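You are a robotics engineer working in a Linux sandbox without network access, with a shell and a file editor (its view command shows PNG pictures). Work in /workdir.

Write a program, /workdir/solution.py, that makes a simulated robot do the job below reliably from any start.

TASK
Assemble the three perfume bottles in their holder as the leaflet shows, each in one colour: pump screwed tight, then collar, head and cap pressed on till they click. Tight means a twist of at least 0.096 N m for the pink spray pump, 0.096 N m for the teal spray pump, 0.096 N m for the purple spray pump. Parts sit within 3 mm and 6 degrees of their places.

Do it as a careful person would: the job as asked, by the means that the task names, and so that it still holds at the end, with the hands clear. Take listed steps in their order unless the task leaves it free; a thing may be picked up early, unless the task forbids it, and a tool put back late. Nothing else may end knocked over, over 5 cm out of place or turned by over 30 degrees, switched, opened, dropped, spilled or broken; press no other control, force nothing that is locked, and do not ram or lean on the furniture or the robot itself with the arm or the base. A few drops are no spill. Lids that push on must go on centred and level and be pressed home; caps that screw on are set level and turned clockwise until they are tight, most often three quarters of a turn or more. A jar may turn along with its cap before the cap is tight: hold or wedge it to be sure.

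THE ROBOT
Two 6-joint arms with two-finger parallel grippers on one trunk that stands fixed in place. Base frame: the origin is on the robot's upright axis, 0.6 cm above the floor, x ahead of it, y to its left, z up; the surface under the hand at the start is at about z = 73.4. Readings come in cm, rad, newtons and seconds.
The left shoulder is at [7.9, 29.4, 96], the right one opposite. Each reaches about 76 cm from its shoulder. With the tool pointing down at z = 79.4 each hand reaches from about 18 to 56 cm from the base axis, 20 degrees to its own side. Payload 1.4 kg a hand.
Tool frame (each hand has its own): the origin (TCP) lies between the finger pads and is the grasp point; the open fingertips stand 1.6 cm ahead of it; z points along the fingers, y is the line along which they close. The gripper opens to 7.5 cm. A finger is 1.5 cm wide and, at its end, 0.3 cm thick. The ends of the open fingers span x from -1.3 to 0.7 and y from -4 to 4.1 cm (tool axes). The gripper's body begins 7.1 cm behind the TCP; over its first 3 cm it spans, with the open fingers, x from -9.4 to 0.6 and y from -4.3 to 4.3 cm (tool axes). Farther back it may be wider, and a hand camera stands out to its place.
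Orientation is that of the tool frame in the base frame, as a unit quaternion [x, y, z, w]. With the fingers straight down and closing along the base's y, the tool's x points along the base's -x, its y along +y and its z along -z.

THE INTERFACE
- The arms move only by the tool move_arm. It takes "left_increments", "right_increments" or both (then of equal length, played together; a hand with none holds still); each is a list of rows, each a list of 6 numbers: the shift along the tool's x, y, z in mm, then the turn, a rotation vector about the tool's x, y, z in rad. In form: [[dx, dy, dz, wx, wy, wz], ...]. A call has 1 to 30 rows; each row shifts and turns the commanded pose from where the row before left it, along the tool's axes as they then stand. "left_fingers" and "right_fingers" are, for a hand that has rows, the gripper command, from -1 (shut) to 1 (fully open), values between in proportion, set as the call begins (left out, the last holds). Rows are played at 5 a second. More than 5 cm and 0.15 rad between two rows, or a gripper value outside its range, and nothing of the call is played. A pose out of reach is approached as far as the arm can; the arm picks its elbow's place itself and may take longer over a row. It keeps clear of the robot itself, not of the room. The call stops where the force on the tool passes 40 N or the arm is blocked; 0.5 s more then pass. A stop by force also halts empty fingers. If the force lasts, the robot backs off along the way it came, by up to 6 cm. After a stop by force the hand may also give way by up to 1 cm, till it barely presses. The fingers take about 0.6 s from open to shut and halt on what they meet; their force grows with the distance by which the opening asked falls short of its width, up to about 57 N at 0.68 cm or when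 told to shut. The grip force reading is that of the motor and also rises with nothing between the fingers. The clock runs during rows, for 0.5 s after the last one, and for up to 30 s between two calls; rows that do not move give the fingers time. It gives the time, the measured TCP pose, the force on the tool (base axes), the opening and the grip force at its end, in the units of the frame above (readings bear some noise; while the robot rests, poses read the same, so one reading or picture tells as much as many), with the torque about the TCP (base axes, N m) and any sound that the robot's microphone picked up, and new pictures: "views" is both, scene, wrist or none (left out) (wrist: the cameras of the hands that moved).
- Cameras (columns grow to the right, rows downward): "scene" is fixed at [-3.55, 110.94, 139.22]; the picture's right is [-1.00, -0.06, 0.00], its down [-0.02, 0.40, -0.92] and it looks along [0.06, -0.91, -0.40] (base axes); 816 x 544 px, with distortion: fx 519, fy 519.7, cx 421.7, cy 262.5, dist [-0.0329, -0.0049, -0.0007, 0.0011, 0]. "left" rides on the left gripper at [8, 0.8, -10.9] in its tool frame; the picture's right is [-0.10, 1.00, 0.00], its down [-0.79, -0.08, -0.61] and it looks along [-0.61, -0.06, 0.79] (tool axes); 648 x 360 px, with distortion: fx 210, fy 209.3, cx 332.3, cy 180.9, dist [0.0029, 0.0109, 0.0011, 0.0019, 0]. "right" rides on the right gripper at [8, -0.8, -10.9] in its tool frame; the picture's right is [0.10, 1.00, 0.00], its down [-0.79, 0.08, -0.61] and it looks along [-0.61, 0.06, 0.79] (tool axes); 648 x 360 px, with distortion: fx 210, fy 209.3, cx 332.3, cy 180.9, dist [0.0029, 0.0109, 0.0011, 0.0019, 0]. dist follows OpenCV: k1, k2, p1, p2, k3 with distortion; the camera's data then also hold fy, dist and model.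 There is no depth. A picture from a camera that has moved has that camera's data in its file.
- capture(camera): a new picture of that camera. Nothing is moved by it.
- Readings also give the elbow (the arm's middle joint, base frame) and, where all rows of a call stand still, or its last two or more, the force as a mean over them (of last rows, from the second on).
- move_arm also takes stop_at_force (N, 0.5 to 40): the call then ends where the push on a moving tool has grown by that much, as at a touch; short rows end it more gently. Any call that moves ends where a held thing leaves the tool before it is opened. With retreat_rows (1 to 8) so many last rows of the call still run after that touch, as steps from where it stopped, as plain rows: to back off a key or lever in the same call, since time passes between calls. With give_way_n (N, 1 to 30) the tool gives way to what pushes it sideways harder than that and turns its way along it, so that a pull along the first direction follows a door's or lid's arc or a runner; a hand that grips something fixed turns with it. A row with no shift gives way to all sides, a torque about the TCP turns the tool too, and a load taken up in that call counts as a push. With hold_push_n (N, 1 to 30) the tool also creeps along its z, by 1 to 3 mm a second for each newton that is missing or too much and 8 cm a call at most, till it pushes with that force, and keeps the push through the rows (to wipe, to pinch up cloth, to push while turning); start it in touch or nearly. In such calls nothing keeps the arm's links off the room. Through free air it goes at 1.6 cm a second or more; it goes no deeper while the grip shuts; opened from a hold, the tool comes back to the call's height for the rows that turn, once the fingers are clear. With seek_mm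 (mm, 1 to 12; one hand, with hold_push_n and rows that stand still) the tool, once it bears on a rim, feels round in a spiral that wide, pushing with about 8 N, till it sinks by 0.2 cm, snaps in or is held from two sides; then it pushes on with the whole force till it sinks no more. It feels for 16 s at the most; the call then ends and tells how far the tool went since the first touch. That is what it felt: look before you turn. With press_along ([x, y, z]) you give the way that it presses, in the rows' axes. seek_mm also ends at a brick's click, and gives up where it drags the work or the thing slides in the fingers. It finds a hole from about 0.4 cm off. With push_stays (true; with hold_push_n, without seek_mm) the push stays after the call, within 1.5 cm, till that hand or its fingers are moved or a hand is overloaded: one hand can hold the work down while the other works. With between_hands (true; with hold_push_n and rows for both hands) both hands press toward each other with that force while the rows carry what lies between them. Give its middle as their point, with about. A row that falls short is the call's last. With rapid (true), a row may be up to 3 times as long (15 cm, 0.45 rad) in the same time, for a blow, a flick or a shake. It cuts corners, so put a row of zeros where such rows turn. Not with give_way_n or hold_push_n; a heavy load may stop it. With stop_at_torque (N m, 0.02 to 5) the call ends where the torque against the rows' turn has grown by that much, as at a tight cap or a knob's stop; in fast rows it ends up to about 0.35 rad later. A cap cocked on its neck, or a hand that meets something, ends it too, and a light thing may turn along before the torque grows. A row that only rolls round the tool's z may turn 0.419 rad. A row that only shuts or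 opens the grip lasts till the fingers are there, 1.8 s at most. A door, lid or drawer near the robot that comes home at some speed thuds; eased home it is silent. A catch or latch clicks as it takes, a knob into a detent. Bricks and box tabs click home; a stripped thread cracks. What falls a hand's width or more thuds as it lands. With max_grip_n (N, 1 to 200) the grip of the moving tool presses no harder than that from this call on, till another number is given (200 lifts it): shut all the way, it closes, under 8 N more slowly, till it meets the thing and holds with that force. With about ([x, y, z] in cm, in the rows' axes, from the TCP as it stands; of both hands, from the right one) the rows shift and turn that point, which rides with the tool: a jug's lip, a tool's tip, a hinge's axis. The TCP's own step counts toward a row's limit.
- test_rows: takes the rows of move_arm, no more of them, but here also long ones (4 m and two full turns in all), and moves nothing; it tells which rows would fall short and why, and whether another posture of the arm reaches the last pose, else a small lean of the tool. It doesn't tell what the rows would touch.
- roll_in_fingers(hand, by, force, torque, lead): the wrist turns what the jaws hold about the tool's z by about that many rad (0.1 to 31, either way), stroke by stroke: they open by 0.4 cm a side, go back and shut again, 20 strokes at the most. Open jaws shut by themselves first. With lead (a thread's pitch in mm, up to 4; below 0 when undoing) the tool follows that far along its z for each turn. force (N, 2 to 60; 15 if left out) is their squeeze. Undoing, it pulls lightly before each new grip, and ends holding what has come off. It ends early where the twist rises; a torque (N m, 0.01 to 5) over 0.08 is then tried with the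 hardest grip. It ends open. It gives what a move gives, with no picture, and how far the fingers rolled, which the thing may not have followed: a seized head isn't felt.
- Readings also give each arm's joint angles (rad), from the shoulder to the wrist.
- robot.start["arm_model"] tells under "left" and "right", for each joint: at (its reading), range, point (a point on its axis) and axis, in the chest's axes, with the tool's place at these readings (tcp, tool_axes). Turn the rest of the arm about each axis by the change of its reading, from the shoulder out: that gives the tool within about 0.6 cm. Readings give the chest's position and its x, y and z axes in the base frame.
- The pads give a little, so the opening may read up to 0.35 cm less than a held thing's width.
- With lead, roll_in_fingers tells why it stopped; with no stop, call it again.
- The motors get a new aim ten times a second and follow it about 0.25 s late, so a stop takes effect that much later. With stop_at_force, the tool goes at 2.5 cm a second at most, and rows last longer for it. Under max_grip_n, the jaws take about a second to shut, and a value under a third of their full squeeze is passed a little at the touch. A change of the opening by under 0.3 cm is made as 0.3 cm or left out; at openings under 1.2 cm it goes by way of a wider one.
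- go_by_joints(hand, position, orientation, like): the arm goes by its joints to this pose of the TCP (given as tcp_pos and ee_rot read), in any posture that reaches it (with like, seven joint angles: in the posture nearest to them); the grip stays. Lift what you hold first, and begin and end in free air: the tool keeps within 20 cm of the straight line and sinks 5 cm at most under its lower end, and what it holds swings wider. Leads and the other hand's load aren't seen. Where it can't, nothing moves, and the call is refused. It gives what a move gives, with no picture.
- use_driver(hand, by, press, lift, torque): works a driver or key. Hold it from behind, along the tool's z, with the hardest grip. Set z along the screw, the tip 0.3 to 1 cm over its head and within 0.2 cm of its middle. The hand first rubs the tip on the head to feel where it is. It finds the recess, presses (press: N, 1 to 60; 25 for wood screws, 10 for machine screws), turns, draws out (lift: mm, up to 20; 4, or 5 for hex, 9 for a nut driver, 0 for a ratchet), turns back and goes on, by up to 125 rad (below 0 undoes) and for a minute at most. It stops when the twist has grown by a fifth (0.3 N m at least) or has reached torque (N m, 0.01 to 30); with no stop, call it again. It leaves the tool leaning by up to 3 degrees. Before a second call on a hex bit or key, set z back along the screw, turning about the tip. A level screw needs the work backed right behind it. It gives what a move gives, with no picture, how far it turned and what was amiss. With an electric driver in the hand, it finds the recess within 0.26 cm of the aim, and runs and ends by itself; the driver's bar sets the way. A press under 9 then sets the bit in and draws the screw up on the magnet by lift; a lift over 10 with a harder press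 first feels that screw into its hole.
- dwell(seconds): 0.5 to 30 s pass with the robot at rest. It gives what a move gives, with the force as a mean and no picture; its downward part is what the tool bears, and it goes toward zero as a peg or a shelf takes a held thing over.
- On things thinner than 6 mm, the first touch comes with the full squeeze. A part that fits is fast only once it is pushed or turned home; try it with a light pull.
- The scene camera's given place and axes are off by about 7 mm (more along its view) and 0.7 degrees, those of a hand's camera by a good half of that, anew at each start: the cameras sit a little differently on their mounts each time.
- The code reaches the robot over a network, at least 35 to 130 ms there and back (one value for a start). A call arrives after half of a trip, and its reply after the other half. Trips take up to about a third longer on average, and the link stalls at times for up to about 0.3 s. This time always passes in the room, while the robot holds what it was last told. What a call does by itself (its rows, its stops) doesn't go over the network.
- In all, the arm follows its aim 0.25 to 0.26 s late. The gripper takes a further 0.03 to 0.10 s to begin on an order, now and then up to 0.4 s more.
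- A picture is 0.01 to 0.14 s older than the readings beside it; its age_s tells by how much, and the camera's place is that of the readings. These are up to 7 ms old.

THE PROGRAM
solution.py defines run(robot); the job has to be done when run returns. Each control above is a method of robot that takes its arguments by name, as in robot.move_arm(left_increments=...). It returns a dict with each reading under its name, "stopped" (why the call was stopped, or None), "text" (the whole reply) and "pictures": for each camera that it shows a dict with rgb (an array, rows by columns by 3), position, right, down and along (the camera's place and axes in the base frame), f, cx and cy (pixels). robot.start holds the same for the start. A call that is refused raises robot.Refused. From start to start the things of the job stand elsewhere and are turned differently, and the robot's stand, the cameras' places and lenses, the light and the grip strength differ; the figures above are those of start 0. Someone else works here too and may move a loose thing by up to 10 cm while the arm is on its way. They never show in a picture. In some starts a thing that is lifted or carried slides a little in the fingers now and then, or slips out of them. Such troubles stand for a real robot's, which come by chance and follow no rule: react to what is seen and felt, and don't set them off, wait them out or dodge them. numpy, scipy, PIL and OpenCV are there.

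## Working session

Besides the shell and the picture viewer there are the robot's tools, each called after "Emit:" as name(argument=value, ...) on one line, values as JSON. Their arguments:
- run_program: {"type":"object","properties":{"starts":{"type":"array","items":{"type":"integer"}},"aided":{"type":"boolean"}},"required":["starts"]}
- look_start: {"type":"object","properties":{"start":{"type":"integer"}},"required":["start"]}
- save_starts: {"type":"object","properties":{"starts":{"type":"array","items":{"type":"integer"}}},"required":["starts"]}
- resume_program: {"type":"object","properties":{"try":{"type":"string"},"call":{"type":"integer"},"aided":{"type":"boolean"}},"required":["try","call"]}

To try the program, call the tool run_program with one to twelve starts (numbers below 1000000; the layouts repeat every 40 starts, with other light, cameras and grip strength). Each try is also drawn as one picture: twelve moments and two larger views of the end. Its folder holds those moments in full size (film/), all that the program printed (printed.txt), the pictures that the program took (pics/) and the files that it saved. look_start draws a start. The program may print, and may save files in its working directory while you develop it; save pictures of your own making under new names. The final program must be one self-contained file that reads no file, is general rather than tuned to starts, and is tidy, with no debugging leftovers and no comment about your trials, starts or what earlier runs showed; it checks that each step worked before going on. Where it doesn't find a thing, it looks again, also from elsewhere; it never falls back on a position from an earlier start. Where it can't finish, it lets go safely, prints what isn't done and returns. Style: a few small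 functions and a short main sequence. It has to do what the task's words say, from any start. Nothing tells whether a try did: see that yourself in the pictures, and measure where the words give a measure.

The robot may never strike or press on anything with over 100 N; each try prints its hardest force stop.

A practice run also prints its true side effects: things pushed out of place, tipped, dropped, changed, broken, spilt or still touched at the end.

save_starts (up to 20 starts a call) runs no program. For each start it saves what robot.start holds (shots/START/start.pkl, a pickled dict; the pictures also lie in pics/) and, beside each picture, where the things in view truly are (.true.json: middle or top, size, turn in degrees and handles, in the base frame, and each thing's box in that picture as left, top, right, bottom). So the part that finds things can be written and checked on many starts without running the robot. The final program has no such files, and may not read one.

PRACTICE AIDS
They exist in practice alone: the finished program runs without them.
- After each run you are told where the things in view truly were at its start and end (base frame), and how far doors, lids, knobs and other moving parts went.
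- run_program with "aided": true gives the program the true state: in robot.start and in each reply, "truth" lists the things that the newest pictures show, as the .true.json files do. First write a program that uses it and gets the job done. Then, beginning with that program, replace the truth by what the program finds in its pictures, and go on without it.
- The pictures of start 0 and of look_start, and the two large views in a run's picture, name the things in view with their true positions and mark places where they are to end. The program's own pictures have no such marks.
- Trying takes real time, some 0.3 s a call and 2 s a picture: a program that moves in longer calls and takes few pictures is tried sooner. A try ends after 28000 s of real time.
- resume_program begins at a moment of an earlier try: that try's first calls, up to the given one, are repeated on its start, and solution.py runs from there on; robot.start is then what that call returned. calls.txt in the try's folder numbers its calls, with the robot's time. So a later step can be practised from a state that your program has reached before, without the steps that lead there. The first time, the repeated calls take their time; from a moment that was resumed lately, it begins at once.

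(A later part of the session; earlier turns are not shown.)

```bash
cd /workdir && ./build.sh && python3 tmp/names.py; awk 'length>130{print FILENAME": "FNR}' solution.py; wc -l solution.py; grep -n -i -E "truth|pickle|open\(|start [0-9]|debug|TODO" solution.py; cp -r src tmp/src_v11; sed -n 1,40p solution.py; cat src/f_find.py
```

```text
unused {'CORNERS'}
1979 solution.py
"""Assemble three perfume bottles in their holder: bottle, pump, collar, head and cap.

Lengths are in cm. The world frame is the base frame shifted so that the table top is z = 0.
A Kalman filter fits the outlines of all things to the hand cameras' pictures and, with them,
the errors of both arms. Grasps and paths are planned against that model of the room.
"""
import collections
import copy
import itertools

import cv2
import numpy as np
from scipy.spatial.transform import Rotation

# ---------------------------------------------------------------- geometry

X, Y, Z = np.eye(3)
DOWN = np.diag([-1.0, 1.0, -1.0])
norm = np.linalg.norm
inv = np.linalg.inv


def rot(vector):
    return Rotation.from_rotvec(vector).as_matrix()


def rotvec(matrix):
    return Rotation.from_matrix(matrix).as_rotvec()


def pose(position=(0, 0, 0), axes=np.eye(3)):
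    result = np.zeros(np.broadcast_shapes(np.shape(position)[:-1], axes.shape[:-2]) + (4, 4))
    result[..., :3, :3], result[..., :3, 3], result[..., 3, 3] = axes, position, 1
    return result


def apply(frame, points):
    offset = frame[:3, 3] if frame.ndim == 2 else frame[:, None, :3, 3]
    return points @ np.swapaxes(frame[..., :3, :3], -1, -2) + offset


# ---------------------------------------------------------------- finding things

AREAS = {"bottle": 26, "pump": 3.8, "collar": 7.5, "head": 2.0, "cap": 13}  # of their outlines, roughly


def votes(pictures, points, colour):
    """The share of the pictures in which each point has the colour."""
    total = count = 0
    for picture in pictures:
        seen = local(picture.camera, points)
        pixels = picture.project(seen)
        free = sample(picture.free, pixels) * (seen[..., 2] > 1)
        total, count = total + free * sample(picture.masks[colour], pixels), count + free
    return total / (count + 0.5)


def find_slab(pictures, kind, colour, around, reach, yaws):
    """A box at the place where its top shows in its colour, with other colours all round it."""
    prism, cell = SHAPES[kind][0], 0.4
    steps = cell * np.arange(-int(reach / cell) - 38, int(reach / cell) + 39)
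    points = np.stack(np.meshgrid(steps + around[0], steps + around[1], prism.top, indexing="ij"), -1)[:, :, 0]
    shares = votes(pictures, points, colour).astype(np.float32)
    window = points[:77, :77] - points[38, 38]
    results = []
    for yaw in yaws:
        distance = box_distance((window @ rot(yaw * Z))[..., :2], prism.half)
        inside, rim = distance < 0, (distance > 0) & (distance < 2)
        scores = cv2.matchTemplate(shares, (inside / inside.sum() - rim / rim.sum()).astype(np.float32), cv2.TM_CCORR)
        row, column = np.unravel_index(scores.argmax(), scores.shape)
        results.append((scores.max(), pose(points[row + 38, column + 38] * [1, 1, 0], rot(yaw * Z))))
    return Thing(kind, colour, max(results, key=lambda result: result[0])[1])


def find_leaflet(pictures, holder):
    """The leaning leaflet behind the holder, by its white lower edge and corners against the table."""
    lean = rot(0.47 * Y)
    along, corners = np.outer(np.linspace(-20, 20, 14), Y), np.array([[0, y, z] for y in (-1, 1) for z in (1, 2, 3)])
    inside = np.vstack([along + 0.6 * Z, corners * [1, 20.3, 1]]) @ lean.T
    outside = np.vstack([along - 0.6 * Z, corners * [1, 21.7, 1]]) @ lean.T
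    trials = np.array(list(itertools.product(np.arange(11, 21, 0.5), np.arange(-13, 8), np.arange(-0.2, 0.21, 0.025))))
    feet = holder.frame @ pose(trials * [1, 1, 0], rot(trials * Z))
    scores = votes(pictures, apply(feet, inside), "white") * votes(pictures, apply(feet, outside), "wooden")
    return feet[scores.mean(1).argmax()] @ pose(axes=lean) @ pose(SHAPES["leaflet"][0].half[0] * X)


def replay(world, pictures):
    """Correct the model by pictures that were taken in earlier postures."""
    postures = [arm.posture for arm in world.arms]
    for picture in pictures:
        picture.arm.take(picture.posture)
        world.observe(picture)
    for arm, posture in zip(world.arms, postures):
        arm.take(posture)


def review(world, pictures):
    """Fit the model anew to the pictures, the best views of the holder first."""
    holder = world.things["pale", "holder"]

    def worth(picture):
        outline = Outline(holder, picture, picture.camera)
        return outline.in_sight(outline.points, []).sum() / outline.whole - outline.range / 200

    for arm in world.arms:
        world.doubt(arm, ERROR_DOUBTS.ravel(), anew=True)
    for thing in world.things.values():
        world.add(thing, loose(thing))
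    replay(world, sorted(pictures, key=worth, reverse=True))


def loose(thing):
    """The doubt about a thing that has only been seen roughly."""
    return LYING if thing.kind == "pump" else STANDING


def holder_fit(world, pictures):
    """The share of the holder's visible rims that lies on edges in the pictures."""
    total, count = 0, 30
    for picture in pictures:
        outline = Outline(world.things["pale", "holder"], picture, picture.camera)
        outline.keep(outline.in_sight(outline.points, []))
        if len(outline.points) >= 10:
            total, count = total + len(outline.points) * Match(outline, [], 0, 2).share, count + len(outline.points)
    return total / count


def find_holder(world, arm, pictures):
    """Fit the holder and an arm's errors to that arm's pictures, from several guesses about its wrist's offsets."""
    results = []
    for guess in sorted(itertools.product((0, -0.08, 0.08), repeat=3), key=norm):
        arm.errors = USUAL_ERRORS.copy()
        arm.errors[1, 3:] = guess
        holder = find_slab(pictures, "holder", "pale", (45, 5), 30, np.arange(-1.2, 1.21, 0.05))
        world.add(holder, STANDING)
        for _ in range(2):
            review(world, pictures)
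        results.append((holder_fit(world, pictures), holder, arm.errors))
        if results[-1][0] > 0.75:
            break
    _, holder, arm.errors = max(results, key=lambda result: result[0])
    return holder


def find_fixtures(world, pictures):
    """Find the holder, the white block and the leaflet. Tells whether both cameras agree on the holder."""
    views = {arm: [picture for picture in pictures if picture.arm is arm] for arm in world.arms}
    first, second = (find_holder(world, arm, views[arm]) for arm in world.arms)
    holder = first.at(nudge(first.frame, gap(first.frame, second.frame) / 2))
    world.add(holder, STANDING)
    review(world, pictures)
    if min(holder_fit(world, own) for own in views.values()) < 0.5:
        return False
    beside = apply(holder.frame, -4 * X - 19 * Y)  # the block stands square to the holder, past its right end
    world.add(find_slab(pictures, "block", "white", beside, 1.5, [heading(holder.frame[:, 0])]), STANDING)
    leaflet = find_leaflet(pictures, holder)
    for name, offset in (("middle", 0), ("left", 63), ("right", -63)):  # the neighbours' leaflets stand in its row
        world.add(Thing("leaflet", name, shifted(leaflet, offset * holder.frame[:3, 1])), STANDING)
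    return True


def blobs(picture, colour):
    """The middle of each patch of a colour, and its area as seen from 1 cm."""
    contours = cv2.findContours(picture.masks[colour] & picture.free, cv2.RETR_EXTERNAL, cv2.CHAIN_APPROX_SIMPLE)[0]
    for hull in map(cv2.convexHull, contours):
        moments = cv2.moments(hull)
        if moments["m00"] > 8:
            middle = np.array([moments["m10"], moments["m01"]]) / moments["m00"]
            area = moments["m00"] + cv2.arcLength(hull, True) / 2
            yield middle, area / picture.focal.prod() / norm(picture.ray(middle)) ** 3


def spots(world, pictures, thing, height):
    """Where patches of the right colour and size put a part's middle, if that is at the given height."""
    points, holder = [], world.things["pale", "holder"].frame
    for picture in pictures:
        eye = picture.camera[:3, 3]
        for middle, area in blobs(picture, thing.colour):
            point = picture.point_at(middle, height)
            on_bench = box_distance(local(holder, point)[:2] - [0, 5], [36, 52]) < 0
            if on_bench and 0.3 < area * norm(point - eye) ** 2 / AREAS[thing.kind] < 1.9:
                points.append(point)
    points = np.reshape(points, (-1, 3))
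    for other in world.things.values():
        points = points[other.distance(points) > {"leaflet": -1, "holder": -1}.get(other.kind, 0.4)]
    if len(points):
        ring = SHAPES["cap"][0].corners[:32:2] * 2.5
        points = points[votes(pictures, points[:, None] * [1, 1, 0] + ring, "wooden").mean(1) > 0.15]
    for _ in range(6):
        if not len(points):
            break
        near = norm(points[:, None] - points, axis=-1) < 0.6
        crowd = near[near.sum(1).argmax()]
        yield points[crowd].mean(0)
        points = points[~crowd]


def likeness(thing, views, reach):
    """How well a thing's outline shows in the pictures, each given with the known things' outlines."""
    total, count = 0, 0.5
    for picture, camera, others in views:
        outline = Outline(thing, picture, camera)
        outline.keep(outline.in_sight(outline.points, others))
        if len(outline.points) >= 6:
            weight = len(outline.points) / outline.whole * min(30 / outline.range, 2)
            total, count = total + weight * outline.contrast(reach)[0], count + weight
    return total / count


def streaks(pictures, lines):
    """How plainly the pictures show a white streak along each row of points."""
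    total = 0
    for picture in pictures:
        seen = local(picture.camera, lines)
        pixels, scale = picture.project(seen), picture.focal[0] / np.maximum(seen[..., 2:], 5)
        across = unit((pixels[:, :1] - pixels[:, -1:])[..., ::-1] * [1, -1])
        offsets = np.array([-0.15 * scale, 0 * scale, 0.15 * scale, -0.35 * scale - 1.5, 0.35 * scale + 1.5])
        shades = np.log([sample(picture.rgb, places).min(-1) + 0.03 for places in pixels + offsets * across])
        ridge = np.clip(2 * (shades[:3].max(0) - shades[3:].max(0)), -0.3, 1)
        total = total + ridge * sample(picture.free, pixels) * (seen[..., 2] > 5) / norm(seen, axis=-1)
    return total.sum(1)


def pump_axes(world, pictures, middle):
    """How a pump lies, by the direction in which its white tube leaves the ferrule."""
    may_lean = world.clearance(as_balls(middle[None]), table=False) < 5
    tilts = np.arange(-0.36, 0.9, 0.12) if may_lean else [0]
    yaws, tilts = (grid.ravel() for grid in np.meshgrid(np.arange(0, 6.28, 0.08), tilts))
    axes = rot(np.outer(yaws, Z)) @ rot(np.outer(tilts + np.pi / 2, Y))
    lines = middle + axes[:, None, :, 2] * np.array([1.3, -2, -2.6, -3.2, -3.8, -4.3, -4.8])[:, None]
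    clear = world.clearance(as_balls(lines)) > -0.3
    return axes[np.argmax(streaks(pictures, lines) * (1 - 0.4 * np.abs(tilts)) * clear)]


def candidates(world, pictures, thing, rest):
    """Places that a part might have."""
    half = thing.prisms[0 if thing.kind == "bottle" else -1].top / 2
    if thing.kind == "pump":
        for height in (1.05, 1.8, 2.5, 3.15):
            for spot in spots(world, pictures, thing, height):
                yield pose(spot, pump_axes(world, pictures, spot)) @ pose(-half * Z)
        return
    turns = spins(18) if abs(rest[2, 2]) < 0.9 else spins(24)[:12 if thing.kind == "bottle" else 1]
    for spot in spots(world, pictures, thing, apply(rest, half * Z)[2]):
        yield from pose(spot, (turns @ rest)[:, :3, :3]) @ pose(-half * Z)


def climb(thing, views):
    """Shift and turn a part on the table till it fits best. Gives its likeness and the part there."""
    best = likeness(thing, views, 2), thing
    for size in (0.5, 0.5, 0.25, 0.15):
        for twist in np.vstack([np.diag([size, size, 0, 0, 0, 0.3 * size])[[0, 1, 5]] * side for side in (1, -1)]):
            trial = thing.at(nudge(best[1].place, lever(best[1].place[:3, 3] - best[1].middle) @ twist))
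            best = max(best, (likeness(trial, views, 2), trial), key=lambda pair: pair[0])
    return best


def end_for_end(thing):
    """The part turned over, so that its body fills the same room."""
    middle = pose(Z * thing.prisms[0].top / 2)
    return thing.at(thing.frame @ middle @ pose(axes=DOWN) @ inv(middle))


def is_reversed(world, picture, thing):
    """Whether the end of a part that faces the camera is plain where it should be hollow, or the other way round."""
    outlines = world.outlines(picture)
    outline, body = Outline(thing, picture, picture.camera), thing.prisms[0]
    disc = np.vstack([SHAPES["cap"][0].corners[:32:2] * body.half.min() * size for size in (0.08, 0.2, 0.3, 0.42)])
    for height, side in ((0, -1), (body.top, 1)):
        points = apply(outline.view, disc + height * Z)
        if side * outline.view[:3, 2] @ unit(points[0]) < -0.35 and outline.in_sight(points, outlines).all():
            shades = sample(picture.rgb, picture.project(points)).max(1)
            hollow = 1 - np.percentile(shades, 8) / np.percentile(shades, 75)
            return hollow < 0.15 if (side > 0) == (thing.kind == "bottle") else hollow > 0.42
    return False


def find_part(world, pictures, thing):
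    """The likeness of a part's best place in the pictures, and the part there."""
    def has_room(trial):
        return world.clearance(as_balls(apply(trial.frame, thing.skin)), table=False) > -0.6

    views = [(picture, picture.camera, world.outlines(picture)) for picture in pictures]
    best = 0, thing
    for rest in thing.rests()[:None if thing.handled else 1]:
        trials = list(filter(has_room, map(thing.at, candidates(world, pictures, thing, rest))))
        if trials:
            found = climb(max(trials, key=lambda trial: likeness(trial, views, 4)), views)
            if abs(rest[2, 2]) < 0.1 and thing.kind != "pump":
                found = max(found, climb(end_for_end(found[1]), views), key=lambda pair: pair[0])
            best = found if found[0] > best[0] + 0.04 else best
    if thing.handled and (thing.kind == "bottle" or (thing.colour, "bottle") in world.things):
        seated = thing.at(seat(world, thing))
        best = max(best, (likeness(seated, views, 1) - 0.1, seated), key=lambda pair: pair[0])
    return best


def find_parts(world, pictures):
    """Look in the pictures for all parts whose place isn't known, the big ones first."""
    found = []
    for thing in sorted(world.lost.values(), key=lambda thing: -AREAS[thing.kind]):
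        score, thing = find_part(world, pictures, thing)
        if score > 0.42:
            thing.tumbled = thing.handled and thing.kind in ("bottle", "head", "cap")
            world.add(thing, loose(thing))
            found.append(thing)
    return found


def let_rest(world, thing):
    """Where a part is seen close to a way of resting on the table, take it to rest just so."""
    alone = world.clearance(as_balls(apply(thing.frame, thing.skin)), [thing], table=False) > 0.8
    for rest in thing.rests():
        up = thing.frame[:3, :3] @ rest[2, :3]
        if thing.kind == "bottle" and abs(rest[2, 2]) < 0.9:
            up *= np.sign(up[2])
        elif abs(rest[2, 2]) < 0.9:
            axis = thing.frame[:3, 2]
            up = rest[2, 2] * axis + norm(rest[2, :2]) * unit(Z - axis[2] * axis)
        if up[2] > (0.9 if alone else 0.975) and abs(thing.frame[2, 3] - rest[2, 3]) < (1 if alone else 0.35):
            frame = nudge(thing.frame, np.r_[0, 0, rest[2, 3] - thing.frame[2, 3], np.cross(up, Z)])
            world.constrain(thing, frame, [9, 9, 0.03, 0.003, 0.003, 9])
```

Emit:
run_program(starts=[288286,310843,755277,52694,589601,611965,366399,57543,909016,340493])

```text
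start 288286: the program ran to its end; ended at 1829 s after 1436 calls; force stops 0; side effects: none; picture: runs/042_start288286/film.png
truly, at the start (base frame, cm): pink perfume bottle middle [41.2, -0.8, 76.2], turned 74.0 degrees; teal perfume bottle middle [31.4, 5.9, 76.2], turned -13.0 degrees; purple perfume bottle middle [36.8, 25.6, 76.2], turned -60.0 degrees; pink spray pump middle [24.7, -22.4, 74.2], turned 65.0 degrees; pink bottle collar middle [50.7, -13.9, 74.0], turned -64.0 degrees; pink spray head middle [28.4, -14.4, 73.8], turned -35.0 degrees; pink bottle cap middle [59.5, 18.3, 74.9], turned -114.0 degrees; teal spray pump middle [37.4, -34.5, 74.2], turned -136.0 degrees; teal bottle collar middle [53.5, -4.6, 74.0], turned -89.0 degrees; teal spray head middle [34.6, -10.6, 73.8], turned -168.0 degrees; teal bottle cap middle [57.3, 3.9, 74.9], turned -123.0 degrees; purple spray pump middle [36.8, -16.2, 74.1], turned -147.0 degrees; purple bottle collar middle [40.1, -8.5, 74.0], turned -58.0 degrees; purple spray head middle [28.2, -3.0, 73.8], turned -32.0 degrees; purple bottle cap middle [35.4, 12.5, 74.9], turned 98.0 degrees; pink gift box lid flap middle [52.3, 40.0, 73.3], turned to 0.0 degrees (shut 90.0, open 0.0)
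truly, at the end (base frame, cm): pink perfume bottle middle [48.8, 4.1, 76.8], turned 79.0 degrees; teal perfume bottle middle [47.2, -4.2, 76.8], turned -100.0 degrees; purple perfume bottle middle [45.6, -12.6, 76.8], turned -100.0 degrees; pink bottle cap middle [48.8, 4.1, 81.1], turned -136.0 degrees; teal bottle collar middle [47.2, -4.2, 79.8], turned -108.0 degrees; teal bottle cap middle [47.2, -4.2, 81.1], turned -88.0 degrees; purple spray pump middle [45.6, -12.6, 78.0], turned 176.0 degrees; purple bottle collar middle [45.6, -12.6, 79.8], turned -18.0 degrees; purple spray head middle [45.6, -12.6, 81.4], turned -59.0 degrees; purple bottle cap middle [45.6, -12.6, 81.1], turned 75.0 degrees; pink gift box right lid wing middle [44.2, 49.8, 73.3], turned to 0.0 degrees (shut 90.0, open 0.0); pink gift box right back ear middle [44.8, 59.2, 73.3], turned to 0.0 degrees (shut 90.0, open 0.0); pink gift box lid flap middle [52.3, 40.0, 73.3], turned to 0.0 degrees (shut 90.0, open 0.0); pink blusher middle [28.9, -67.9, 73.5], turned -100.0 degrees; pink gift box lid middle [53.9, 48.3, 73.3], turned to -0.0 degrees (shut 90.0, open 0.0); brown bronzer middle [36.8, -69.4, 73.5], turned -100.0 degrees
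truly, parts that move: pink gift box lid flap turns from 90 (shut) to 0 (open) degrees: 0 at the start, 0 to 0 on the way, 0 at the end; pink gift box right lid wing turns from 90 (shut) to 0 (open) degrees: 0 at the start, 0 to 0 on the way, 0 at the end; pink gift box right back ear turns from 90 (shut) to 0 (open) degrees: 0 at the start, 0 to 0 on the way, 0 at the end; pink gift box lid turns from 90 (shut) to 0 (open) degrees: -0 at the start, -0 to -0 on the way, -0 at the end
Trying again, since the teal collar isn't where it was.
All three bottles are assembled.

start 310843: the program ran to its end; ended at 2031 s after 1556 calls; force stops 0; side effects: none; picture: runs/042_start310843/film.png
truly, at the start (base frame, cm): pink perfume bottle middle [63.9, 15.3, 76.6], turned -60.0 degrees; teal perfume bottle middle [57.6, -20.7, 76.6], turned 34.0 degrees; purple perfume bottle middle [39.9, -1.4, 76.6], turned 48.0 degrees; pink spray pump middle [49.3, -36.7, 74.6], turned -124.0 degrees; pink bottle collar middle [25.4, -26.4, 74.4], turned 28.0 degrees; pink spray head middle [31.4, -9.0, 74.2], turned 100.0 degrees; pink bottle cap middle [66.6, 5.6, 75.3], turned -37.0 degrees; teal spray pump middle [33.9, -32.9, 74.6], turned -125.0 degrees; teal bottle collar middle [38.3, -21.7, 74.4], turned 125.0 degrees; teal spray head middle [45.8, -2.4, 74.2], turned -151.0 degrees; teal bottle cap middle [33.5, 1.1, 75.3], turned 86.0 degrees; purple spray pump middle [59.0, -12.5, 74.6], turned 85.0 degrees; purple bottle collar middle [59.0, -38.3, 74.4], turned -135.0 degrees; purple spray head middle [47.9, 16.6, 74.2], turned 16.0 degrees; purple bottle cap middle [49.7, 8.9, 75.3], turned -168.0 degrees; pink gift box right lid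 wing middle [50.0, 42.3, 73.7], turned to 0.0 degrees (shut 90.0, open 0.0)
truly, at the end (base frame, cm): pink perfume bottle middle [52.0, -3.5, 77.2], turned -103.0 degrees; teal perfume bottle middle [49.9, -11.7, 77.2], turned 75.0 degrees; purple perfume bottle middle [47.9, -20.0, 77.2], turned 75.0 degrees; pink bottle collar middle [52.0, -3.5, 80.2], turned 135.0 degrees; pink bottle cap middle [52.0, -3.5, 81.5], turned -48.0 degrees; teal spray pump middle [49.9, -11.7, 78.4], turned -161.0 degrees; teal bottle collar middle [49.9, -11.7, 80.2], turned 157.0 degrees; teal spray head middle [49.9, -11.7, 81.8], turned 156.0 degrees; teal bottle cap middle [49.9, -11.7, 81.5], turned 60.0 degrees; purple spray pump middle [47.9, -20.0, 78.4], turned 116.0 degrees; purple bottle collar middle [47.9, -20.0, 80.2], turned -119.0 degrees; purple spray head middle [47.9, -20.0, 81.9], turned -16.0 degrees; purple bottle cap middle [47.9, -20.0, 81.5], turned 163.0 degrees; pink gift box right lid wing middle [50.0, 42.3, 73.7], turned to 0.0 degrees (shut 90.0, open 0.0); pink gift box right back ear middle [51.1, 51.7, 73.7], turned to 0.0 degrees (shut 90.0, open 0.0); pink gift box lid flap middle [57.5, 32.1, 73.7], turned to 0.0 degrees (shut 90.0, open 0.0)
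truly, parts that move: pink gift box right lid wing turns from 90 (shut) to 0 (open) degrees: 0 at the start, 0 to 0 on the way, 0 at the end; pink gift box lid flap turns from 90 (shut) to 0 (open) degrees: 0 at the start, 0 to 0 on the way, 0 at the end; pink gift box right back ear turns from 90 (shut) to 0 (open) degrees: 0 at the start, 0 to 0 on the way, 0 at the end; pink gift box lid turns from 90 (shut) to 0 (open) degrees: -0 at the start, -0 to -0 on the way, -0 at the end; pink gift box right side turns from 90 (shut) to 0 (open) degrees: -0 at the start, -0 to -0 on the way, -0 at the end; pink gift box left lid wing turns from 90 (shut) to 0 (open) degrees: 0 at the start, 0 to 0 on the way, 0 at the end
Trying again, since the left jaws shut to 3.08 cm on something 2.8 cm wide.
All three bottles are assembled.

start 755277: the program ran to its end; ended at 2014 s after 1638 calls; force stops 0; side effects: none; picture: runs/042_start755277/film.png
truly, at the start (base frame, cm): pink perfume bottle middle [25.2, 13.2, 76.7], turned 129.0 degrees; teal perfume bottle middle [31.9, 27.4, 76.7], turned -35.0 degrees; purple perfume bottle middle [26.2, 1.4, 76.7], turned -160.0 degrees; pink spray pump middle [38.4, -30.4, 74.6], turned -125.0 degrees; pink bottle collar middle [46.7, -30.5, 74.4], turned 14.0 degrees; pink spray head middle [31.5, -9.8, 74.2], turned 49.0 degrees; pink bottle cap middle [32.6, 11.4, 75.4], turned -29.0 degrees; teal spray pump middle [28.1, -16.1, 74.6], turned 130.0 degrees; teal bottle collar middle [27.6, -24.1, 74.4], turned -127.0 degrees; teal spray head middle [54.9, 14.2, 74.2], turned 166.0 degrees; teal bottle cap middle [50.8, 28.8, 75.4], turned 147.0 degrees; purple spray pump middle [53.7, -8.5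, 74.6], turned 45.0 degrees; purple bottle collar middle [42.5, -18.3, 74.4], turned -168.0 degrees; purple spray head middle [35.3, 19.3, 74.2], turned -114.0 degrees; purple bottle cap middle [44.8, 19.0, 75.4], turned -135.0 degrees; pink gift box lid flap middle [34.4, 40.1, 73.7], turned to 0.0 degrees (shut 90.0, open 0.0)
truly, at the end (base frame, cm): pink perfume bottle middle [40.9, 4.6, 77.3], turned 96.0 degrees; teal perfume bottle middle [41.8, -3.8, 77.3], turned -86.0 degrees; purple perfume bottle middle [42.6, -12.3, 77.3], turned 95.0 degrees; pink bottle cap middle [40.9, 4.6, 81.5], turned -25.0 degrees; teal bottle collar middle [41.8, -3.8, 80.2], turned 45.0 degrees; teal bottle cap middle [41.8, -3.8, 81.5], turned 89.0 degrees; purple bottle collar middle [42.6, -12.3, 80.2], turned 114.0 degrees; purple bottle cap middle [42.6, -12.3, 81.5], turned -168.0 degrees; pink gift box right lid wing middle [23.9, 47.2, 73.7], turned to 0.0 degrees (shut 90.0, open 0.0); pink gift box lid flap middle [34.4, 40.1, 73.7], turned to 0.0 degrees (shut 90.0, open 0.0); pink gift box lid middle [33.6, 48.5, 73.7], turned to -0.0 degrees (shut 90.0, open 0.0); pink gift box right back ear middle [21.8, 56.4, 73.7], turned to 0.0 degrees (shut 90.0, open 0.0); pink gift box back wall middle [32.7, 57.3, 73.7], turned to -0.0 degrees (shut 90.0, open 0.0); pink gift box left lid wing middle [43.3, 49.1, 73.7], turned to 0.0 degrees (shut 90.0, open 0.0); pink gift box left back ear middle [43.5, 58.6, 73.7], turned to 0.0 degrees (shut 90.0, open 0.0); pink gift box right side middle [20.9, 65.6, 73.7], turned to -0.0 degrees (shut 90.0, open 0.0)
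truly, parts that move: pink gift box lid flap turns from 90 (shut) to 0 (open) degrees: 0 at the start, 0 to 0 on the way, 0 at the end; pink gift box right lid wing turns from 90 (shut) to 0 (open) degrees: 0 at the start, 0 to 0 on the way, 0 at the end; pink gift box left lid wing turns from 90 (shut) to 0 (open) degrees: 0 at the start, 0 to 0 on the way, 0 at the end; pink gift box lid turns from 90 (shut) to 0 (open) degrees: -0 at the start, -0 to -0 on the way, -0 at the end; pink gift box right back ear turns from 90 (shut) to 0 (open) degrees: 0 at the start, 0 to 0 on the way, 0 at the end; pink gift box back wall turns from 90 (shut) to 0 (open) degrees: -0 at the start, -0 to -0 on the way, -0 at the end; pink gift box left back ear turns from 90 (shut) to 0 (open) degrees: 0 at the start, 0 to 0 on the way, 0 at the end; pink gift box right side turns from 90 (shut) to 0 (open) degrees: -0 at the start, -0 to -0 on the way, -0 at the end
Trying again, since the purple bottle isn't where it was.
Trying again, since the teal cap isn't where it was.
All three bottles are assembled.

start 52694: the program ran to its end; ended at 1943 s after 1591 calls; force stops 0; side effects: none; picture: runs/042_start52694/film.png
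truly, at the start (base frame, cm): pink perfume bottle middle [62.1, 13.6, 76.6], turned -159.0 degrees; teal perfume bottle middle [62.8, -11.1, 76.6], turned -62.0 degrees; purple perfume bottle middle [53.0, 8.1, 76.6], turned -180.0 degrees; pink spray pump middle [51.1, -23.2, 74.5], turned 85.0 degrees; pink bottle collar middle [29.5, -16.7, 74.3], turned -179.0 degrees; pink spray head middle [39.2, -6.3, 74.1], turned 51.0 degrees; pink bottle cap middle [39.0, -12.3, 75.3], turned 51.0 degrees; teal spray pump middle [55.2, -7.1, 74.5], turned -33.0 degrees; teal bottle collar middle [56.4, -23.2, 74.3], turned -170.0 degrees; teal spray head middle [47.8, -38.2, 74.1], turned -24.0 degrees; teal bottle cap middle [42.7, 5.6, 75.3], turned -25.0 degrees; purple spray pump middle [36.8, -19.4, 74.5], turned 6.0 degrees; purple bottle collar middle [53.8, -15.8, 74.3], turned -26.0 degrees; purple spray head middle [30.3, 10.3, 74.1], turned 0.0 degrees; purple bottle cap middle [63.8, 20.7, 75.3], turned -114.0 degrees; pink gift box right lid wing middle [45.6, 41.4, 73.6], turned to 0.0 degrees (shut 90.0, open 0.0)
truly, at the end (base frame, cm): pink perfume bottle middle [49.4, -4.3, 77.2], turned -101.0 degrees; teal perfume bottle middle [47.7, -12.6, 77.2], turned -103.0 degrees; purple perfume bottle middle [46.0, -21.0, 77.2], turned -102.0 degrees; pink bottle collar middle [49.4, -4.3, 80.1], turned 175.0 degrees; pink bottle cap middle [49.4, -4.3, 81.4], turned 52.0 degrees; teal bottle collar middle [47.7, -12.6, 80.1], turned -156.0 degrees; teal bottle cap middle [47.7, -12.6, 81.4], turned -40.0 degrees; purple bottle collar middle [46.0, -21.0, 80.1], turned -34.0 degrees; purple bottle cap middle [46.0, -21.0, 81.4], turned -158.0 degrees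; pink gift box right lid wing middle [45.6, 41.4, 73.6], turned to 0.0 degrees (shut 90.0, open 0.0); pink gift box right back ear middle [46.3, 50.8, 73.6], turned to 0.0 degrees (shut 90.0, open 0.0); pink gift box right side middle [48.1, 59.9, 73.6], turned to -0.0 degrees (shut 90.0, open 0.0); pink gift box lid middle [55.2, 39.7, 73.6], turned to -0.0 degrees (shut 90.0, open 0.0); pink gift box lid flap middle [53.5, 31.5, 73.6], turned to 0.0 degrees (shut 90.0, open 0.0); pink gift box back wall middle [56.9, 48.5, 73.6], turned to -0.0 degrees (shut 90.0, open 0.0); pink blusher middle [28.2, -76.1, 73.9], turned -101.0 degrees
truly, parts that move: pink gift box right lid wing turns from 90 (shut) to 0 (open) degrees: 0 at the start, 0 to 0 on the way, 0 at the end; pink gift box lid flap turns from 90 (shut) to 0 (open) degrees: 0 at the start, 0 to 0 on the way, 0 at the end; pink gift box right back ear turns from 90 (shut) to 0 (open) degrees: 0 at the start, 0 to 0 on the way, 0 at the end; pink gift box left lid wing turns from 90 (shut) to 0 (open) degrees: 0 at the start, 0 to 0 on the way, 0 at the end; pink gift box lid turns from 90 (shut) to 0 (open) degrees: -0 at the start, -0 to -0 on the way, -0 at the end; pink gift box right side turns from 90 (shut) to 0 (open) degrees: -0 at the start, -0 to -0 on the way, -0 at the end; pink gift box left back ear turns from 90 (shut) to 0 (open) degrees: 0 at the start, 0 to 0 on the way, 0 at the end; pink gift box back wall turns from 90 (shut) to 0 (open) degrees: -0 at the start, -0 to -0 on the way, -0 at the end
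Trying again, since the pink bottle isn't where it was.
All three bottles are assembled.

start 589601: the program ran to its end; ended at 2005 s after 1536 calls; force stops 0; side effects: none; picture: runs/042_start589601/film.png
truly, at the start (base frame, cm): pink perfume bottle middle [53.7, 21.8, 76.4], turned 174.0 degrees; teal perfume bottle middle [29.7, 21.9, 76.4], turned -37.0 degrees; purple perfume bottle middle [38.9, 26.5, 76.4], turned -129.0 degrees; pink spray pump middle [53.0, 4.3, 74.4], turned -116.0 degrees; pink bottle collar middle [26.0, -4.9, 74.1], turned 66.0 degrees; pink spray head middle [39.1, -10.9, 73.9], turned 2.0 degrees; pink bottle cap middle [39.1, 12.5, 75.1], turned -26.0 degrees; teal spray pump middle [28.0, 12.0, 74.4], turned 19.0 degrees; teal bottle collar middle [30.4, -25.1, 74.1], turned 6.0 degrees; teal spray head middle [45.4, 16.8, 73.9], turned 99.0 degrees; teal bottle cap middle [39.9, 19.5, 75.1], turned -143.0 degrees; purple spray pump middle [43.9, 9.1, 75.4], turned 138.0 degrees; purple bottle collar middle [53.1, -6.3, 74.1], turned -4.0 degrees; purple spray head middle [48.0, 24.3, 73.9], turned 134.0 degrees; purple bottle cap middle [36.1, -1.8, 75.1], turned 105.0 degrees; pink gift box lid flap middle [44.6, 46.6, 73.4], turned to 0.0 degrees (shut 90.0, open 0.0)
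truly, at the end (base frame, cm): pink perfume bottle middle [45.3, 10.6, 77.0], turned 85.0 degrees; teal perfume bottle middle [44.7, 2.1, 77.0], turned -95.0 degrees; purple perfume bottle middle [44.1, -6.3, 77.0], turned -95.0 degrees; pink bottle collar middle [45.3, 10.6, 80.0], turned 103.0 degrees; pink bottle cap middle [45.3, 10.6, 81.2], turned -36.0 degrees; teal bottle collar middle [44.7, 2.1, 80.0], turned 16.0 degrees; teal bottle cap middle [44.7, 2.1, 81.2], turned -157.0 degrees; purple spray pump middle [44.1, -6.3, 78.2], turned 94.0 degrees; purple bottle collar middle [44.1, -6.3, 80.0], turned -6.0 degrees; purple spray head middle [44.1, -6.3, 81.7], turned 96.0 degrees; purple bottle cap middle [44.1, -6.3, 81.2], turned 64.0 degrees; pink gift box right lid wing middle [35.4, 55.4, 73.4], turned to 0.0 degrees (shut 90.0, open 0.0); pink gift box lid flap middle [44.6, 46.6, 73.4], turned to 0.0 degrees (shut 90.0, open 0.0); pink gift box lid middle [45.1, 55.1, 73.4], turned to -0.0 degrees (shut 90.0, open 0.0); pink blusher middle [33.9, -63.3, 73.7], turned -94.0 degrees; pink gift box right back ear middle [34.8, 64.8, 73.4], turned to 0.0 degrees (shut 90.0, open 0.0)
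truly, parts that move: pink gift box lid flap turns from 90 (shut) to 0 (open) degrees: 0 at the start, 0 to 0 on the way, 0 at the end; pink gift box right lid wing turns from 90 (shut) to 0 (open) degrees: 0 at the start, 0 to 0 on the way, 0 at the end; pink gift box lid turns from 90 (shut) to 0 (open) degrees: -0 at the start, -0 to -0 on the way, -0 at the end; pink gift box right back ear turns from 90 (shut) to 0 (open) degrees: 0 at the start, 0 to 0 on the way, 0 at the end
Trying again, since the teal bottle isn't where it was.
All three bottles are assembled.

start 611965: the program ran to its end; ended at 1838 s after 1473 calls; force stops 0; side effects: none; picture: runs/042_start611965/film.png
truly, at the start (base frame, cm): pink perfume bottle middle [46.5, 1.1, 77.5], turned 133.0 degrees; teal perfume bottle middle [25.8, -3.1, 77.5], turned 55.0 degrees; purple perfume bottle middle [51.5, -24.6, 77.5], turned 89.0 degrees; pink spray pump middle [36.2, -30.0, 75.5], turned 131.0 degrees; pink bottle collar middle [23.7, -27.8, 75.3], turned -166.0 degrees; pink spray head middle [57.1, -5.1, 75.1], turned -97.0 degrees; pink bottle cap middle [57.6, 1.1, 76.2], turned 96.0 degrees; teal spray pump middle [25.5, -11.2, 75.4], turned 159.0 degrees; teal bottle collar middle [29.4, -42.0, 75.3], turned 174.0 degrees; teal spray head middle [35.3, -23.2, 75.1], turned 109.0 degrees; teal bottle cap middle [38.5, 15.2, 76.2], turned 59.0 degrees; purple spray pump middle [43.0, -46.5, 75.5], turned 171.0 degrees; purple bottle collar middle [53.5, -42.5, 75.3], turned 76.0 degrees; purple spray head middle [23.6, -19.3, 75.1], turned -25.0 degrees; purple bottle cap middle [33.4, -3.6, 76.2], turned -43.0 degrees; pink gift box lid flap middle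 [46.7, 26.9, 74.6], turned to 0.0 degrees (shut 90.0, open 0.0)
truly, at the end (base frame, cm): pink perfume bottle middle [44.0, -9.0, 78.1], turned 80.0 degrees; teal perfume bottle middle [42.7, -17.3, 78.1], turned 80.0 degrees; purple perfume bottle middle [41.4, -25.8, 78.1], turned 80.0 degrees; pink bottle collar middle [44.0, -9.0, 81.1], turned 3.0 degrees; pink bottle cap middle [44.0, -9.0, 82.3], turned 88.0 degrees; teal spray pump middle [42.7, -17.3, 79.3], turned 126.0 degrees; teal bottle collar middle [42.7, -17.3, 81.1], turned -137.0 degrees; teal spray head middle [42.7, -17.3, 82.8], turned 45.0 degrees; teal bottle cap middle [42.7, -17.3, 82.3], turned 31.0 degrees; purple spray pump middle [41.4, -25.8, 79.3], turned 129.0 degrees; purple bottle collar middle [41.4, -25.8, 81.1], turned 91.0 degrees; purple spray head middle [41.4, -25.8, 82.7], turned -86.0 degrees; purple bottle cap middle [41.4, -25.8, 82.3], turned -81.0 degrees; pink gift box right back ear middle [38.7, 45.9, 74.6], turned to 0.0 degrees (shut 90.0, open 0.0); pink gift box right lid wing middle [38.4, 36.5, 74.6], turned to 0.0 degrees (shut 90.0, open 0.0); pink gift box right side middle [40.2, 55.1, 74.6], turned to -0.0 degrees (shut 90.0, open 0.0)
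truly, parts that move: pink gift box lid flap turns from 90 (shut) to 0 (open) degrees: 0 at the start, 0 to 0 on the way, 0 at the end; pink gift box right lid wing turns from 90 (shut) to 0 (open) degrees: 0 at the start, 0 to 0 on the way, 0 at the end; pink gift box right back ear turns from 90 (shut) to 0 (open) degrees: 0 at the start, 0 to 0 on the way, 0 at the end; pink gift box right side turns from 90 (shut) to 0 (open) degrees: -0 at the start, -0 to -0 on the way, -0 at the end; pink gift box lid turns from 90 (shut) to 0 (open) degrees: -0 at the start, -0 to -0 on the way, -0 at the end; pink gift box back wall turns from 90 (shut) to 0 (open) degrees: -0 at the start, -0 to -0 on the way, -0 at the end; pink gift box left lid wing turns from 90 (shut) to 0 (open) degrees: 0 at the start, 0 to 0 on the way, 0 at the end
Trying again, since the pink collar isn't where it was.
All three bottles are assembled.

start 366399: the program ran to its end; ended at 1989 s after 1577 calls; force stops 0; side effects: none; picture: runs/042_start366399/film.png
truly, at the start (base frame, cm): pink perfume bottle middle [42.7, -12.9, 76.3], turned 147.0 degrees; teal perfume bottle middle [43.7, 8.8, 76.3], turned -117.0 degrees; purple perfume bottle middle [33.8, 6.7, 76.3], turned -132.0 degrees; pink spray pump middle [63.5, -40.6, 74.2], turned 79.0 degrees; pink bottle collar middle [30.9, -37.9, 74.0], turned -129.0 degrees; pink spray head middle [32.3, -24.6, 73.8], turned -33.0 degrees; pink bottle cap middle [35.1, -0.5, 75.0], turned 114.0 degrees; teal spray pump middle [56.2, -5.2, 74.2], turned -20.0 degrees; teal bottle collar middle [43.2, -21.5, 74.0], turned -155.0 degrees; teal spray head middle [60.4, -14.3, 73.8], turned -107.0 degrees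; teal bottle cap middle [57.8, 13.3, 75.0], turned -70.0 degrees; purple spray pump middle [53.7, -35.7, 74.2], turned 2.0 degrees; purple bottle collar middle [32.9, -18.2, 74.0], turned -175.0 degrees; purple spray head middle [59.9, -7.7, 73.8], turned 178.0 degrees; purple bottle cap middle [67.2, 19.0, 75.0], turned 84.0 degrees; pink gift box right lid wing middle [38.4, 44.0, 73.3], turned to 0.0 degrees (shut 90.0, open 0.0)
truly, at the end (base frame, cm): pink perfume bottle middle [49.4, -0.5, 76.9], turned 88.0 degrees; teal perfume bottle middle [49.1, -9.0, 76.9], turned -93.0 degrees; purple perfume bottle middle [48.8, -17.5, 76.9], turned 88.0 degrees; pink bottle collar middle [49.4, -0.5, 79.8], turned -59.0 degrees; pink bottle cap middle [49.4, -0.5, 81.1], turned 135.0 degrees; teal bottle collar middle [49.1, -9.0, 79.8], turned -163.0 degrees; teal bottle cap middle [49.1, -9.0, 81.1], turned -97.0 degrees; purple bottle collar middle [48.8, -17.5, 79.8], turned 177.0 degrees; purple bottle cap middle [48.8, -17.5, 81.1], turned 49.0 degrees; pink gift box right lid wing middle [38.4, 44.0, 73.3], turned to 0.0 degrees (shut 90.0, open 0.0); pink gift box right back ear middle [37.6, 53.4, 73.3], turned to 0.0 degrees (shut 90.0, open 0.0); pink gift box lid middle [48.2, 43.9, 73.3], turned to -0.0 degrees (shut 90.0, open 0.0); pink gift box lid flap middle [47.8, 35.5, 73.3], turned to 0.0 degrees (shut 90.0, open 0.0); pink gift box right side middle [38.0, 62.6, 73.3], turned to -0.0 degrees (shut 90.0, open 0.0); pink gift box back wall middle [48.5, 52.8, 73.3], turned to -0.0 degrees (shut 90.0, open 0.0); pink gift box middle [48.9, 62.2, 73.3], turned 178.0 degrees
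truly, parts that move: pink gift box right lid wing turns from 90 (shut) to 0 (open) degrees: 0 at the start, 0 to 0 on the way, 0 at the end; pink gift box right back ear turns from 90 (shut) to 0 (open) degrees: 0 at the start, 0 to 0 on the way, 0 at the end; pink gift box lid flap turns from 90 (shut) to 0 (open) degrees: 0 at the start, 0 to 0 on the way, 0 at the end; pink gift box lid turns from 90 (shut) to 0 (open) degrees: -0 at the start, -0 to -0 on the way, -0 at the end; pink gift box right side turns from 90 (shut) to 0 (open) degrees: -0 at the start, -0 to -0 on the way, -0 at the end; pink gift box back wall turns from 90 (shut) to 0 (open) degrees: -0 at the start, -0 to -0 on the way, -0 at the end
All three bottles are assembled.

start 57543: the program ran to its end; ended at 2499 s after 1932 calls; force stops 0; side effects: none; picture: runs/042_start57543/film.png
truly, at the start (base frame, cm): pink perfume bottle middle [42.7, 2.4, 76.1], turned -18.0 degrees; teal perfume bottle middle [45.4, 18.9, 76.1], turned 162.0 degrees; purple perfume bottle middle [46.7, -8.5, 76.1], turned -9.0 degrees; pink spray pump middle [53.9, -4.2, 74.9], turned -78.0 degrees; pink bottle collar middle [47.1, -24.0, 73.9], turned 87.0 degrees; pink spray head middle [30.5, 24.1, 73.7], turned -138.0 degrees; pink bottle cap middle [31.4, 2.1, 74.8], turned 150.0 degrees; teal spray pump middle [49.6, 1.1, 74.0], turned -143.0 degrees; teal bottle collar middle [59.0, 9.6, 73.9], turned 25.0 degrees; teal spray head middle [37.3, 6.6, 73.7], turned -26.0 degrees; teal bottle cap middle [39.7, 35.6, 74.8], turned 43.0 degrees; purple spray pump middle [67.7, -19.8, 74.1], turned 109.0 degrees; purple bottle collar middle [65.8, -0.8, 73.9], turned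 -56.0 degrees; purple spray head middle [55.2, -12.7, 73.7], turned 134.0 degrees; purple bottle cap middle [22.0, 26.0, 74.8], turned -67.0 degrees; pink gift box lid flap middle [27.7, 39.6, 73.2], turned to 0.0 degrees (shut 90.0, open 0.0)
truly, at the end (base frame, cm): pink perfume bottle middle [49.5, 11.0, 76.7], turned 123.0 degrees; teal perfume bottle middle [54.1, 3.7, 76.7], turned 123.0 degrees; purple perfume bottle middle [58.8, -3.4, 76.7], turned -57.0 degrees; pink bottle collar middle [49.5, 11.0, 79.7], turned 115.0 degrees; pink bottle cap middle [49.5, 11.0, 80.9], turned 173.0 degrees; teal bottle collar middle [54.1, 3.7, 79.7], turned 42.0 degrees; teal bottle cap middle [54.1, 3.7, 80.9], turned 7.0 degrees; purple spray pump middle [58.8, -3.4, 77.9], turned -167.0 degrees; purple bottle collar middle [58.8, -3.4, 79.7], turned -65.0 degrees; purple spray head middle [58.8, -3.4, 81.3], turned 133.0 degrees; purple bottle cap middle [58.8, -3.4, 80.9], turned -171.0 degrees; pink gift box lid flap middle [27.7, 39.6, 73.2], turned to 0.0 degrees (shut 90.0, open 0.0); pink gift box lid middle [23.1, 46.7, 73.2], turned to -0.0 degrees (shut 90.0, open 0.0); pink gift box left lid wing middle [31.5, 51.7, 73.2], turned to 0.0 degrees (shut 90.0, open 0.0); pink gift box right lid wing middle [15.1, 41.2, 73.2], turned to 0.0 degrees (shut 90.0, open 0.0); gift box leaflet middle [42.3, 75.8, 86.3], turned -57.0 degrees
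truly, parts that move: pink gift box lid flap turns from 90 (shut) to 0 (open) degrees: 0 at the start, 0 to 0 on the way, 0 at the end; pink gift box lid turns from 90 (shut) to 0 (open) degrees: -0 at the start, -0 to -0 on the way, -0 at the end; pink gift box left lid wing turns from 90 (shut) to 0 (open) degrees: 0 at the start, 0 to 0 on the way, 0 at the end; pink gift box right lid wing turns from 90 (shut) to 0 (open) degrees: 0 at the start, 0 to 0 on the way, 0 at the end
Trying again, since the pink pump has shifted in the jaws.
Trying again, since the purple pump can't be set down as it is held.
Trying again, since the purple collar isn't where it was.
All three bottles are assembled.

start 909016: the program ran to its end; ended at 2083 s after 1599 calls; force stops 0; side effects: none; picture: runs/042_start909016/film.png
truly, at the start (base frame, cm): pink perfume bottle middle [34.5, -10.3, 77.2], turned 134.0 degrees; teal perfume bottle middle [52.8, 31.6, 77.2], turned 79.0 degrees; purple perfume bottle middle [33.7, 21.2, 77.2], turned 168.0 degrees; pink spray pump middle [56.6, -4.2, 75.1], turned 105.0 degrees; pink bottle collar middle [63.1, -5.1, 74.9], turned 156.0 degrees; pink spray head middle [65.0, -12.6, 74.7], turned 164.0 degrees; pink bottle cap middle [44.1, -4.5, 75.9], turned -6.0 degrees; teal spray pump middle [42.4, 16.7, 75.1], turned -126.0 degrees; teal bottle collar middle [60.6, 3.7, 74.9], turned 154.0 degrees; teal spray head middle [42.0, 6.2, 74.7], turned -166.0 degrees; teal bottle cap middle [26.9, 6.2, 75.9], turned 4.0 degrees; purple spray pump middle [62.2, -27.3, 75.1], turned 145.0 degrees; purple bottle collar middle [44.0, -17.7, 74.9], turned 168.0 degrees; purple spray head middle [55.9, -12.9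, 74.7], turned 13.0 degrees; purple bottle cap middle [60.1, 9.8, 75.9], turned 122.0 degrees
truly, at the end (base frame, cm): pink perfume bottle middle [48.4, 6.1, 77.8], turned 94.0 degrees; teal perfume bottle middle [49.0, -2.4, 77.8], turned 94.0 degrees; purple perfume bottle middle [49.8, -10.9, 77.8], turned 94.0 degrees; pink bottle cap middle [48.4, 6.1, 82.0], turned 31.0 degrees; teal bottle collar middle [49.0, -2.4, 80.7], turned 166.0 degrees; teal bottle cap middle [49.0, -2.4, 82.0], turned -31.0 degrees; purple bottle collar middle [49.8, -10.9, 80.7], turned 179.0 degrees; purple bottle cap middle [49.8, -10.9, 82.0], turned 106.0 degrees; pink gift box right lid wing middle [32.1, 48.9, 74.2], turned to 0.0 degrees (shut 90.0, open 0.0); pink gift box lid flap middle [42.5, 41.6, 74.2], turned to 0.0 degrees (shut 90.0, open 0.0); pink gift box right back ear middle [30.2, 58.2, 74.2], turned to 0.0 degrees (shut 90.0, open 0.0); pink gift box lid middle [41.8, 50.0, 74.2], turned to -0.0 degrees (shut 90.0, open 0.0); pink gift box back wall middle [41.1, 58.9, 74.2], turned to -0.0 degrees (shut 90.0, open 0.0); pink gift box right side middle [29.4, 67.4, 74.2], turned to -0.0 degrees (shut 90.0, open 0.0); pink gift box left lid wing middle [51.5, 50.5, 74.2], turned to 0.0 degrees (shut 90.0, open 0.0); pink gift box middle [40.3, 68.3, 74.2], turned -175.0 degrees
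truly, parts that move: pink gift box right lid wing turns from 90 (shut) to 0 (open) degrees: 0 at the start, 0 to 0 on the way, 0 at the end; pink gift box lid flap turns from 90 (shut) to 0 (open) degrees: 0 at the start, 0 to 0 on the way, 0 at the end; pink gift box right back ear turns from 90 (shut) to 0 (open) degrees: 0 at the start, 0 to 0 on the way, 0 at the end; pink gift box lid turns from 90 (shut) to 0 (open) degrees: -0 at the start, -0 to -0 on the way, -0 at the end; pink gift box back wall turns from 90 (shut) to 0 (open) degrees: -0 at the start, -0 to -0 on the way, -0 at the end; pink gift box right side turns from 90 (shut) to 0 (open) degrees: -0 at the start, -0 to -0 on the way, -0 at the end; pink gift box left lid wing turns from 90 (shut) to 0 (open) degrees: 0 at the start, 0 to 0 on the way, 0 at the end
All three bottles are assembled.

start 340493: the program ran to its end; ended at 1931 s after 1584 calls; force stops 0; side effects: none; picture: runs/042_start340493/film.png
truly, at the start (base frame, cm): pink perfume bottle middle [26.6, -13.4, 77.8], turned 148.0 degrees; teal perfume bottle middle [38.4, 12.7, 77.8], turned -129.0 degrees; purple perfume bottle middle [49.5, 27.6, 77.8], turned -84.0 degrees; pink spray pump middle [53.2, -6.4, 75.8], turned 137.0 degrees; pink bottle collar middle [24.9, -29.9, 75.5], turned 22.0 degrees; pink spray head middle [35.5, -6.2, 75.3], turned 1.0 degrees; pink bottle cap middle [30.0, 24.2, 76.5], turned 151.0 degrees; teal spray pump middle [26.3, -2.1, 75.8], turned -168.0 degrees; teal bottle collar middle [31.2, -33.2, 75.5], turned -5.0 degrees; teal spray head middle [38.7, -18.6, 75.3], turned 31.0 degrees; teal bottle cap middle [48.5, 5.8, 76.5], turned 15.0 degrees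; purple spray pump middle [30.1, -24.3, 75.8], turned 0.0 degrees; purple bottle collar middle [39.5, -38.7, 75.5], turned 174.0 degrees; purple spray head middle [55.6, 13.9, 75.3], turned 155.0 degrees; purple bottle cap middle [25.5, 10.0, 76.5], turned 27.0 degrees; pink gift box right lid wing middle [27.5, 41.7, 74.8], turned to 0.0 degrees (shut 90.0, open 0.0)
truly, at the end (base frame, cm): pink perfume bottle middle [42.9, -1.4, 78.4], turned 93.0 degrees; teal perfume bottle middle [43.5, -9.9, 78.4], turned -86.0 degrees; purple perfume bottle middle [44.0, -18.4, 78.4], turned 92.0 degrees; pink bottle collar middle [42.9, -1.4, 81.4], turned 140.0 degrees; pink bottle cap middle [42.9, -1.4, 82.6], turned 148.0 degrees; teal spray pump middle [43.5, -9.9, 79.6], turned 139.0 degrees; teal bottle collar middle [43.5, -9.9, 81.4], turned 125.0 degrees; teal spray head middle [43.5, -9.9, 83.0], turned 51.0 degrees; teal bottle cap middle [43.5, -9.9, 82.6], turned 13.0 degrees; purple spray pump middle [44.0, -18.4, 79.6], turned 145.0 degrees; purple bottle collar middle [44.0, -18.4, 81.4], turned -157.0 degrees; purple spray head middle [44.0, -18.4, 83.0], turned 125.0 degrees; purple bottle cap middle [44.0, -18.4, 82.6], turned -25.0 degrees; pink gift box right lid wing middle [27.5, 41.7, 74.8], turned to 0.0 degrees (shut 90.0, open 0.0); pink gift box right back ear middle [25.7, 51.0, 74.8], turned to 0.0 degrees (shut 90.0, open 0.0); pink gift box lid middle [37.2, 42.6, 74.8], turned to -0.0 degrees (shut 90.0, open 0.0)
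truly, parts that move: pink gift box right lid wing turns from 90 (shut) to 0 (open) degrees: 0 at the start, 0 to 0 on the way, 0 at the end; pink gift box lid flap turns from 90 (shut) to 0 (open) degrees: 0 at the start, 0 to 0 on the way, 0 at the end; pink gift box right back ear turns from 90 (shut) to 0 (open) degrees: 0 at the start, 0 to 0 on the way, 0 at the end; pink gift box lid turns from 90 (shut) to 0 (open) degrees: -0 at the start, -0 to -0 on the way, -0 at the end; pink gift box left lid wing turns from 90 (shut) to 0 (open) degrees: 0 at the start, 0 to 0 on the way, 0 at the end; pink gift box back wall turns from 90 (shut) to 0 (open) degrees: -0 at the start, -0 to -0 on the way, -0 at the end; pink gift box right side turns from 90 (shut) to 0 (open) degrees: -0 at the start, -0 to -0 on the way, -0 at the end
All three bottles are assembled.
```

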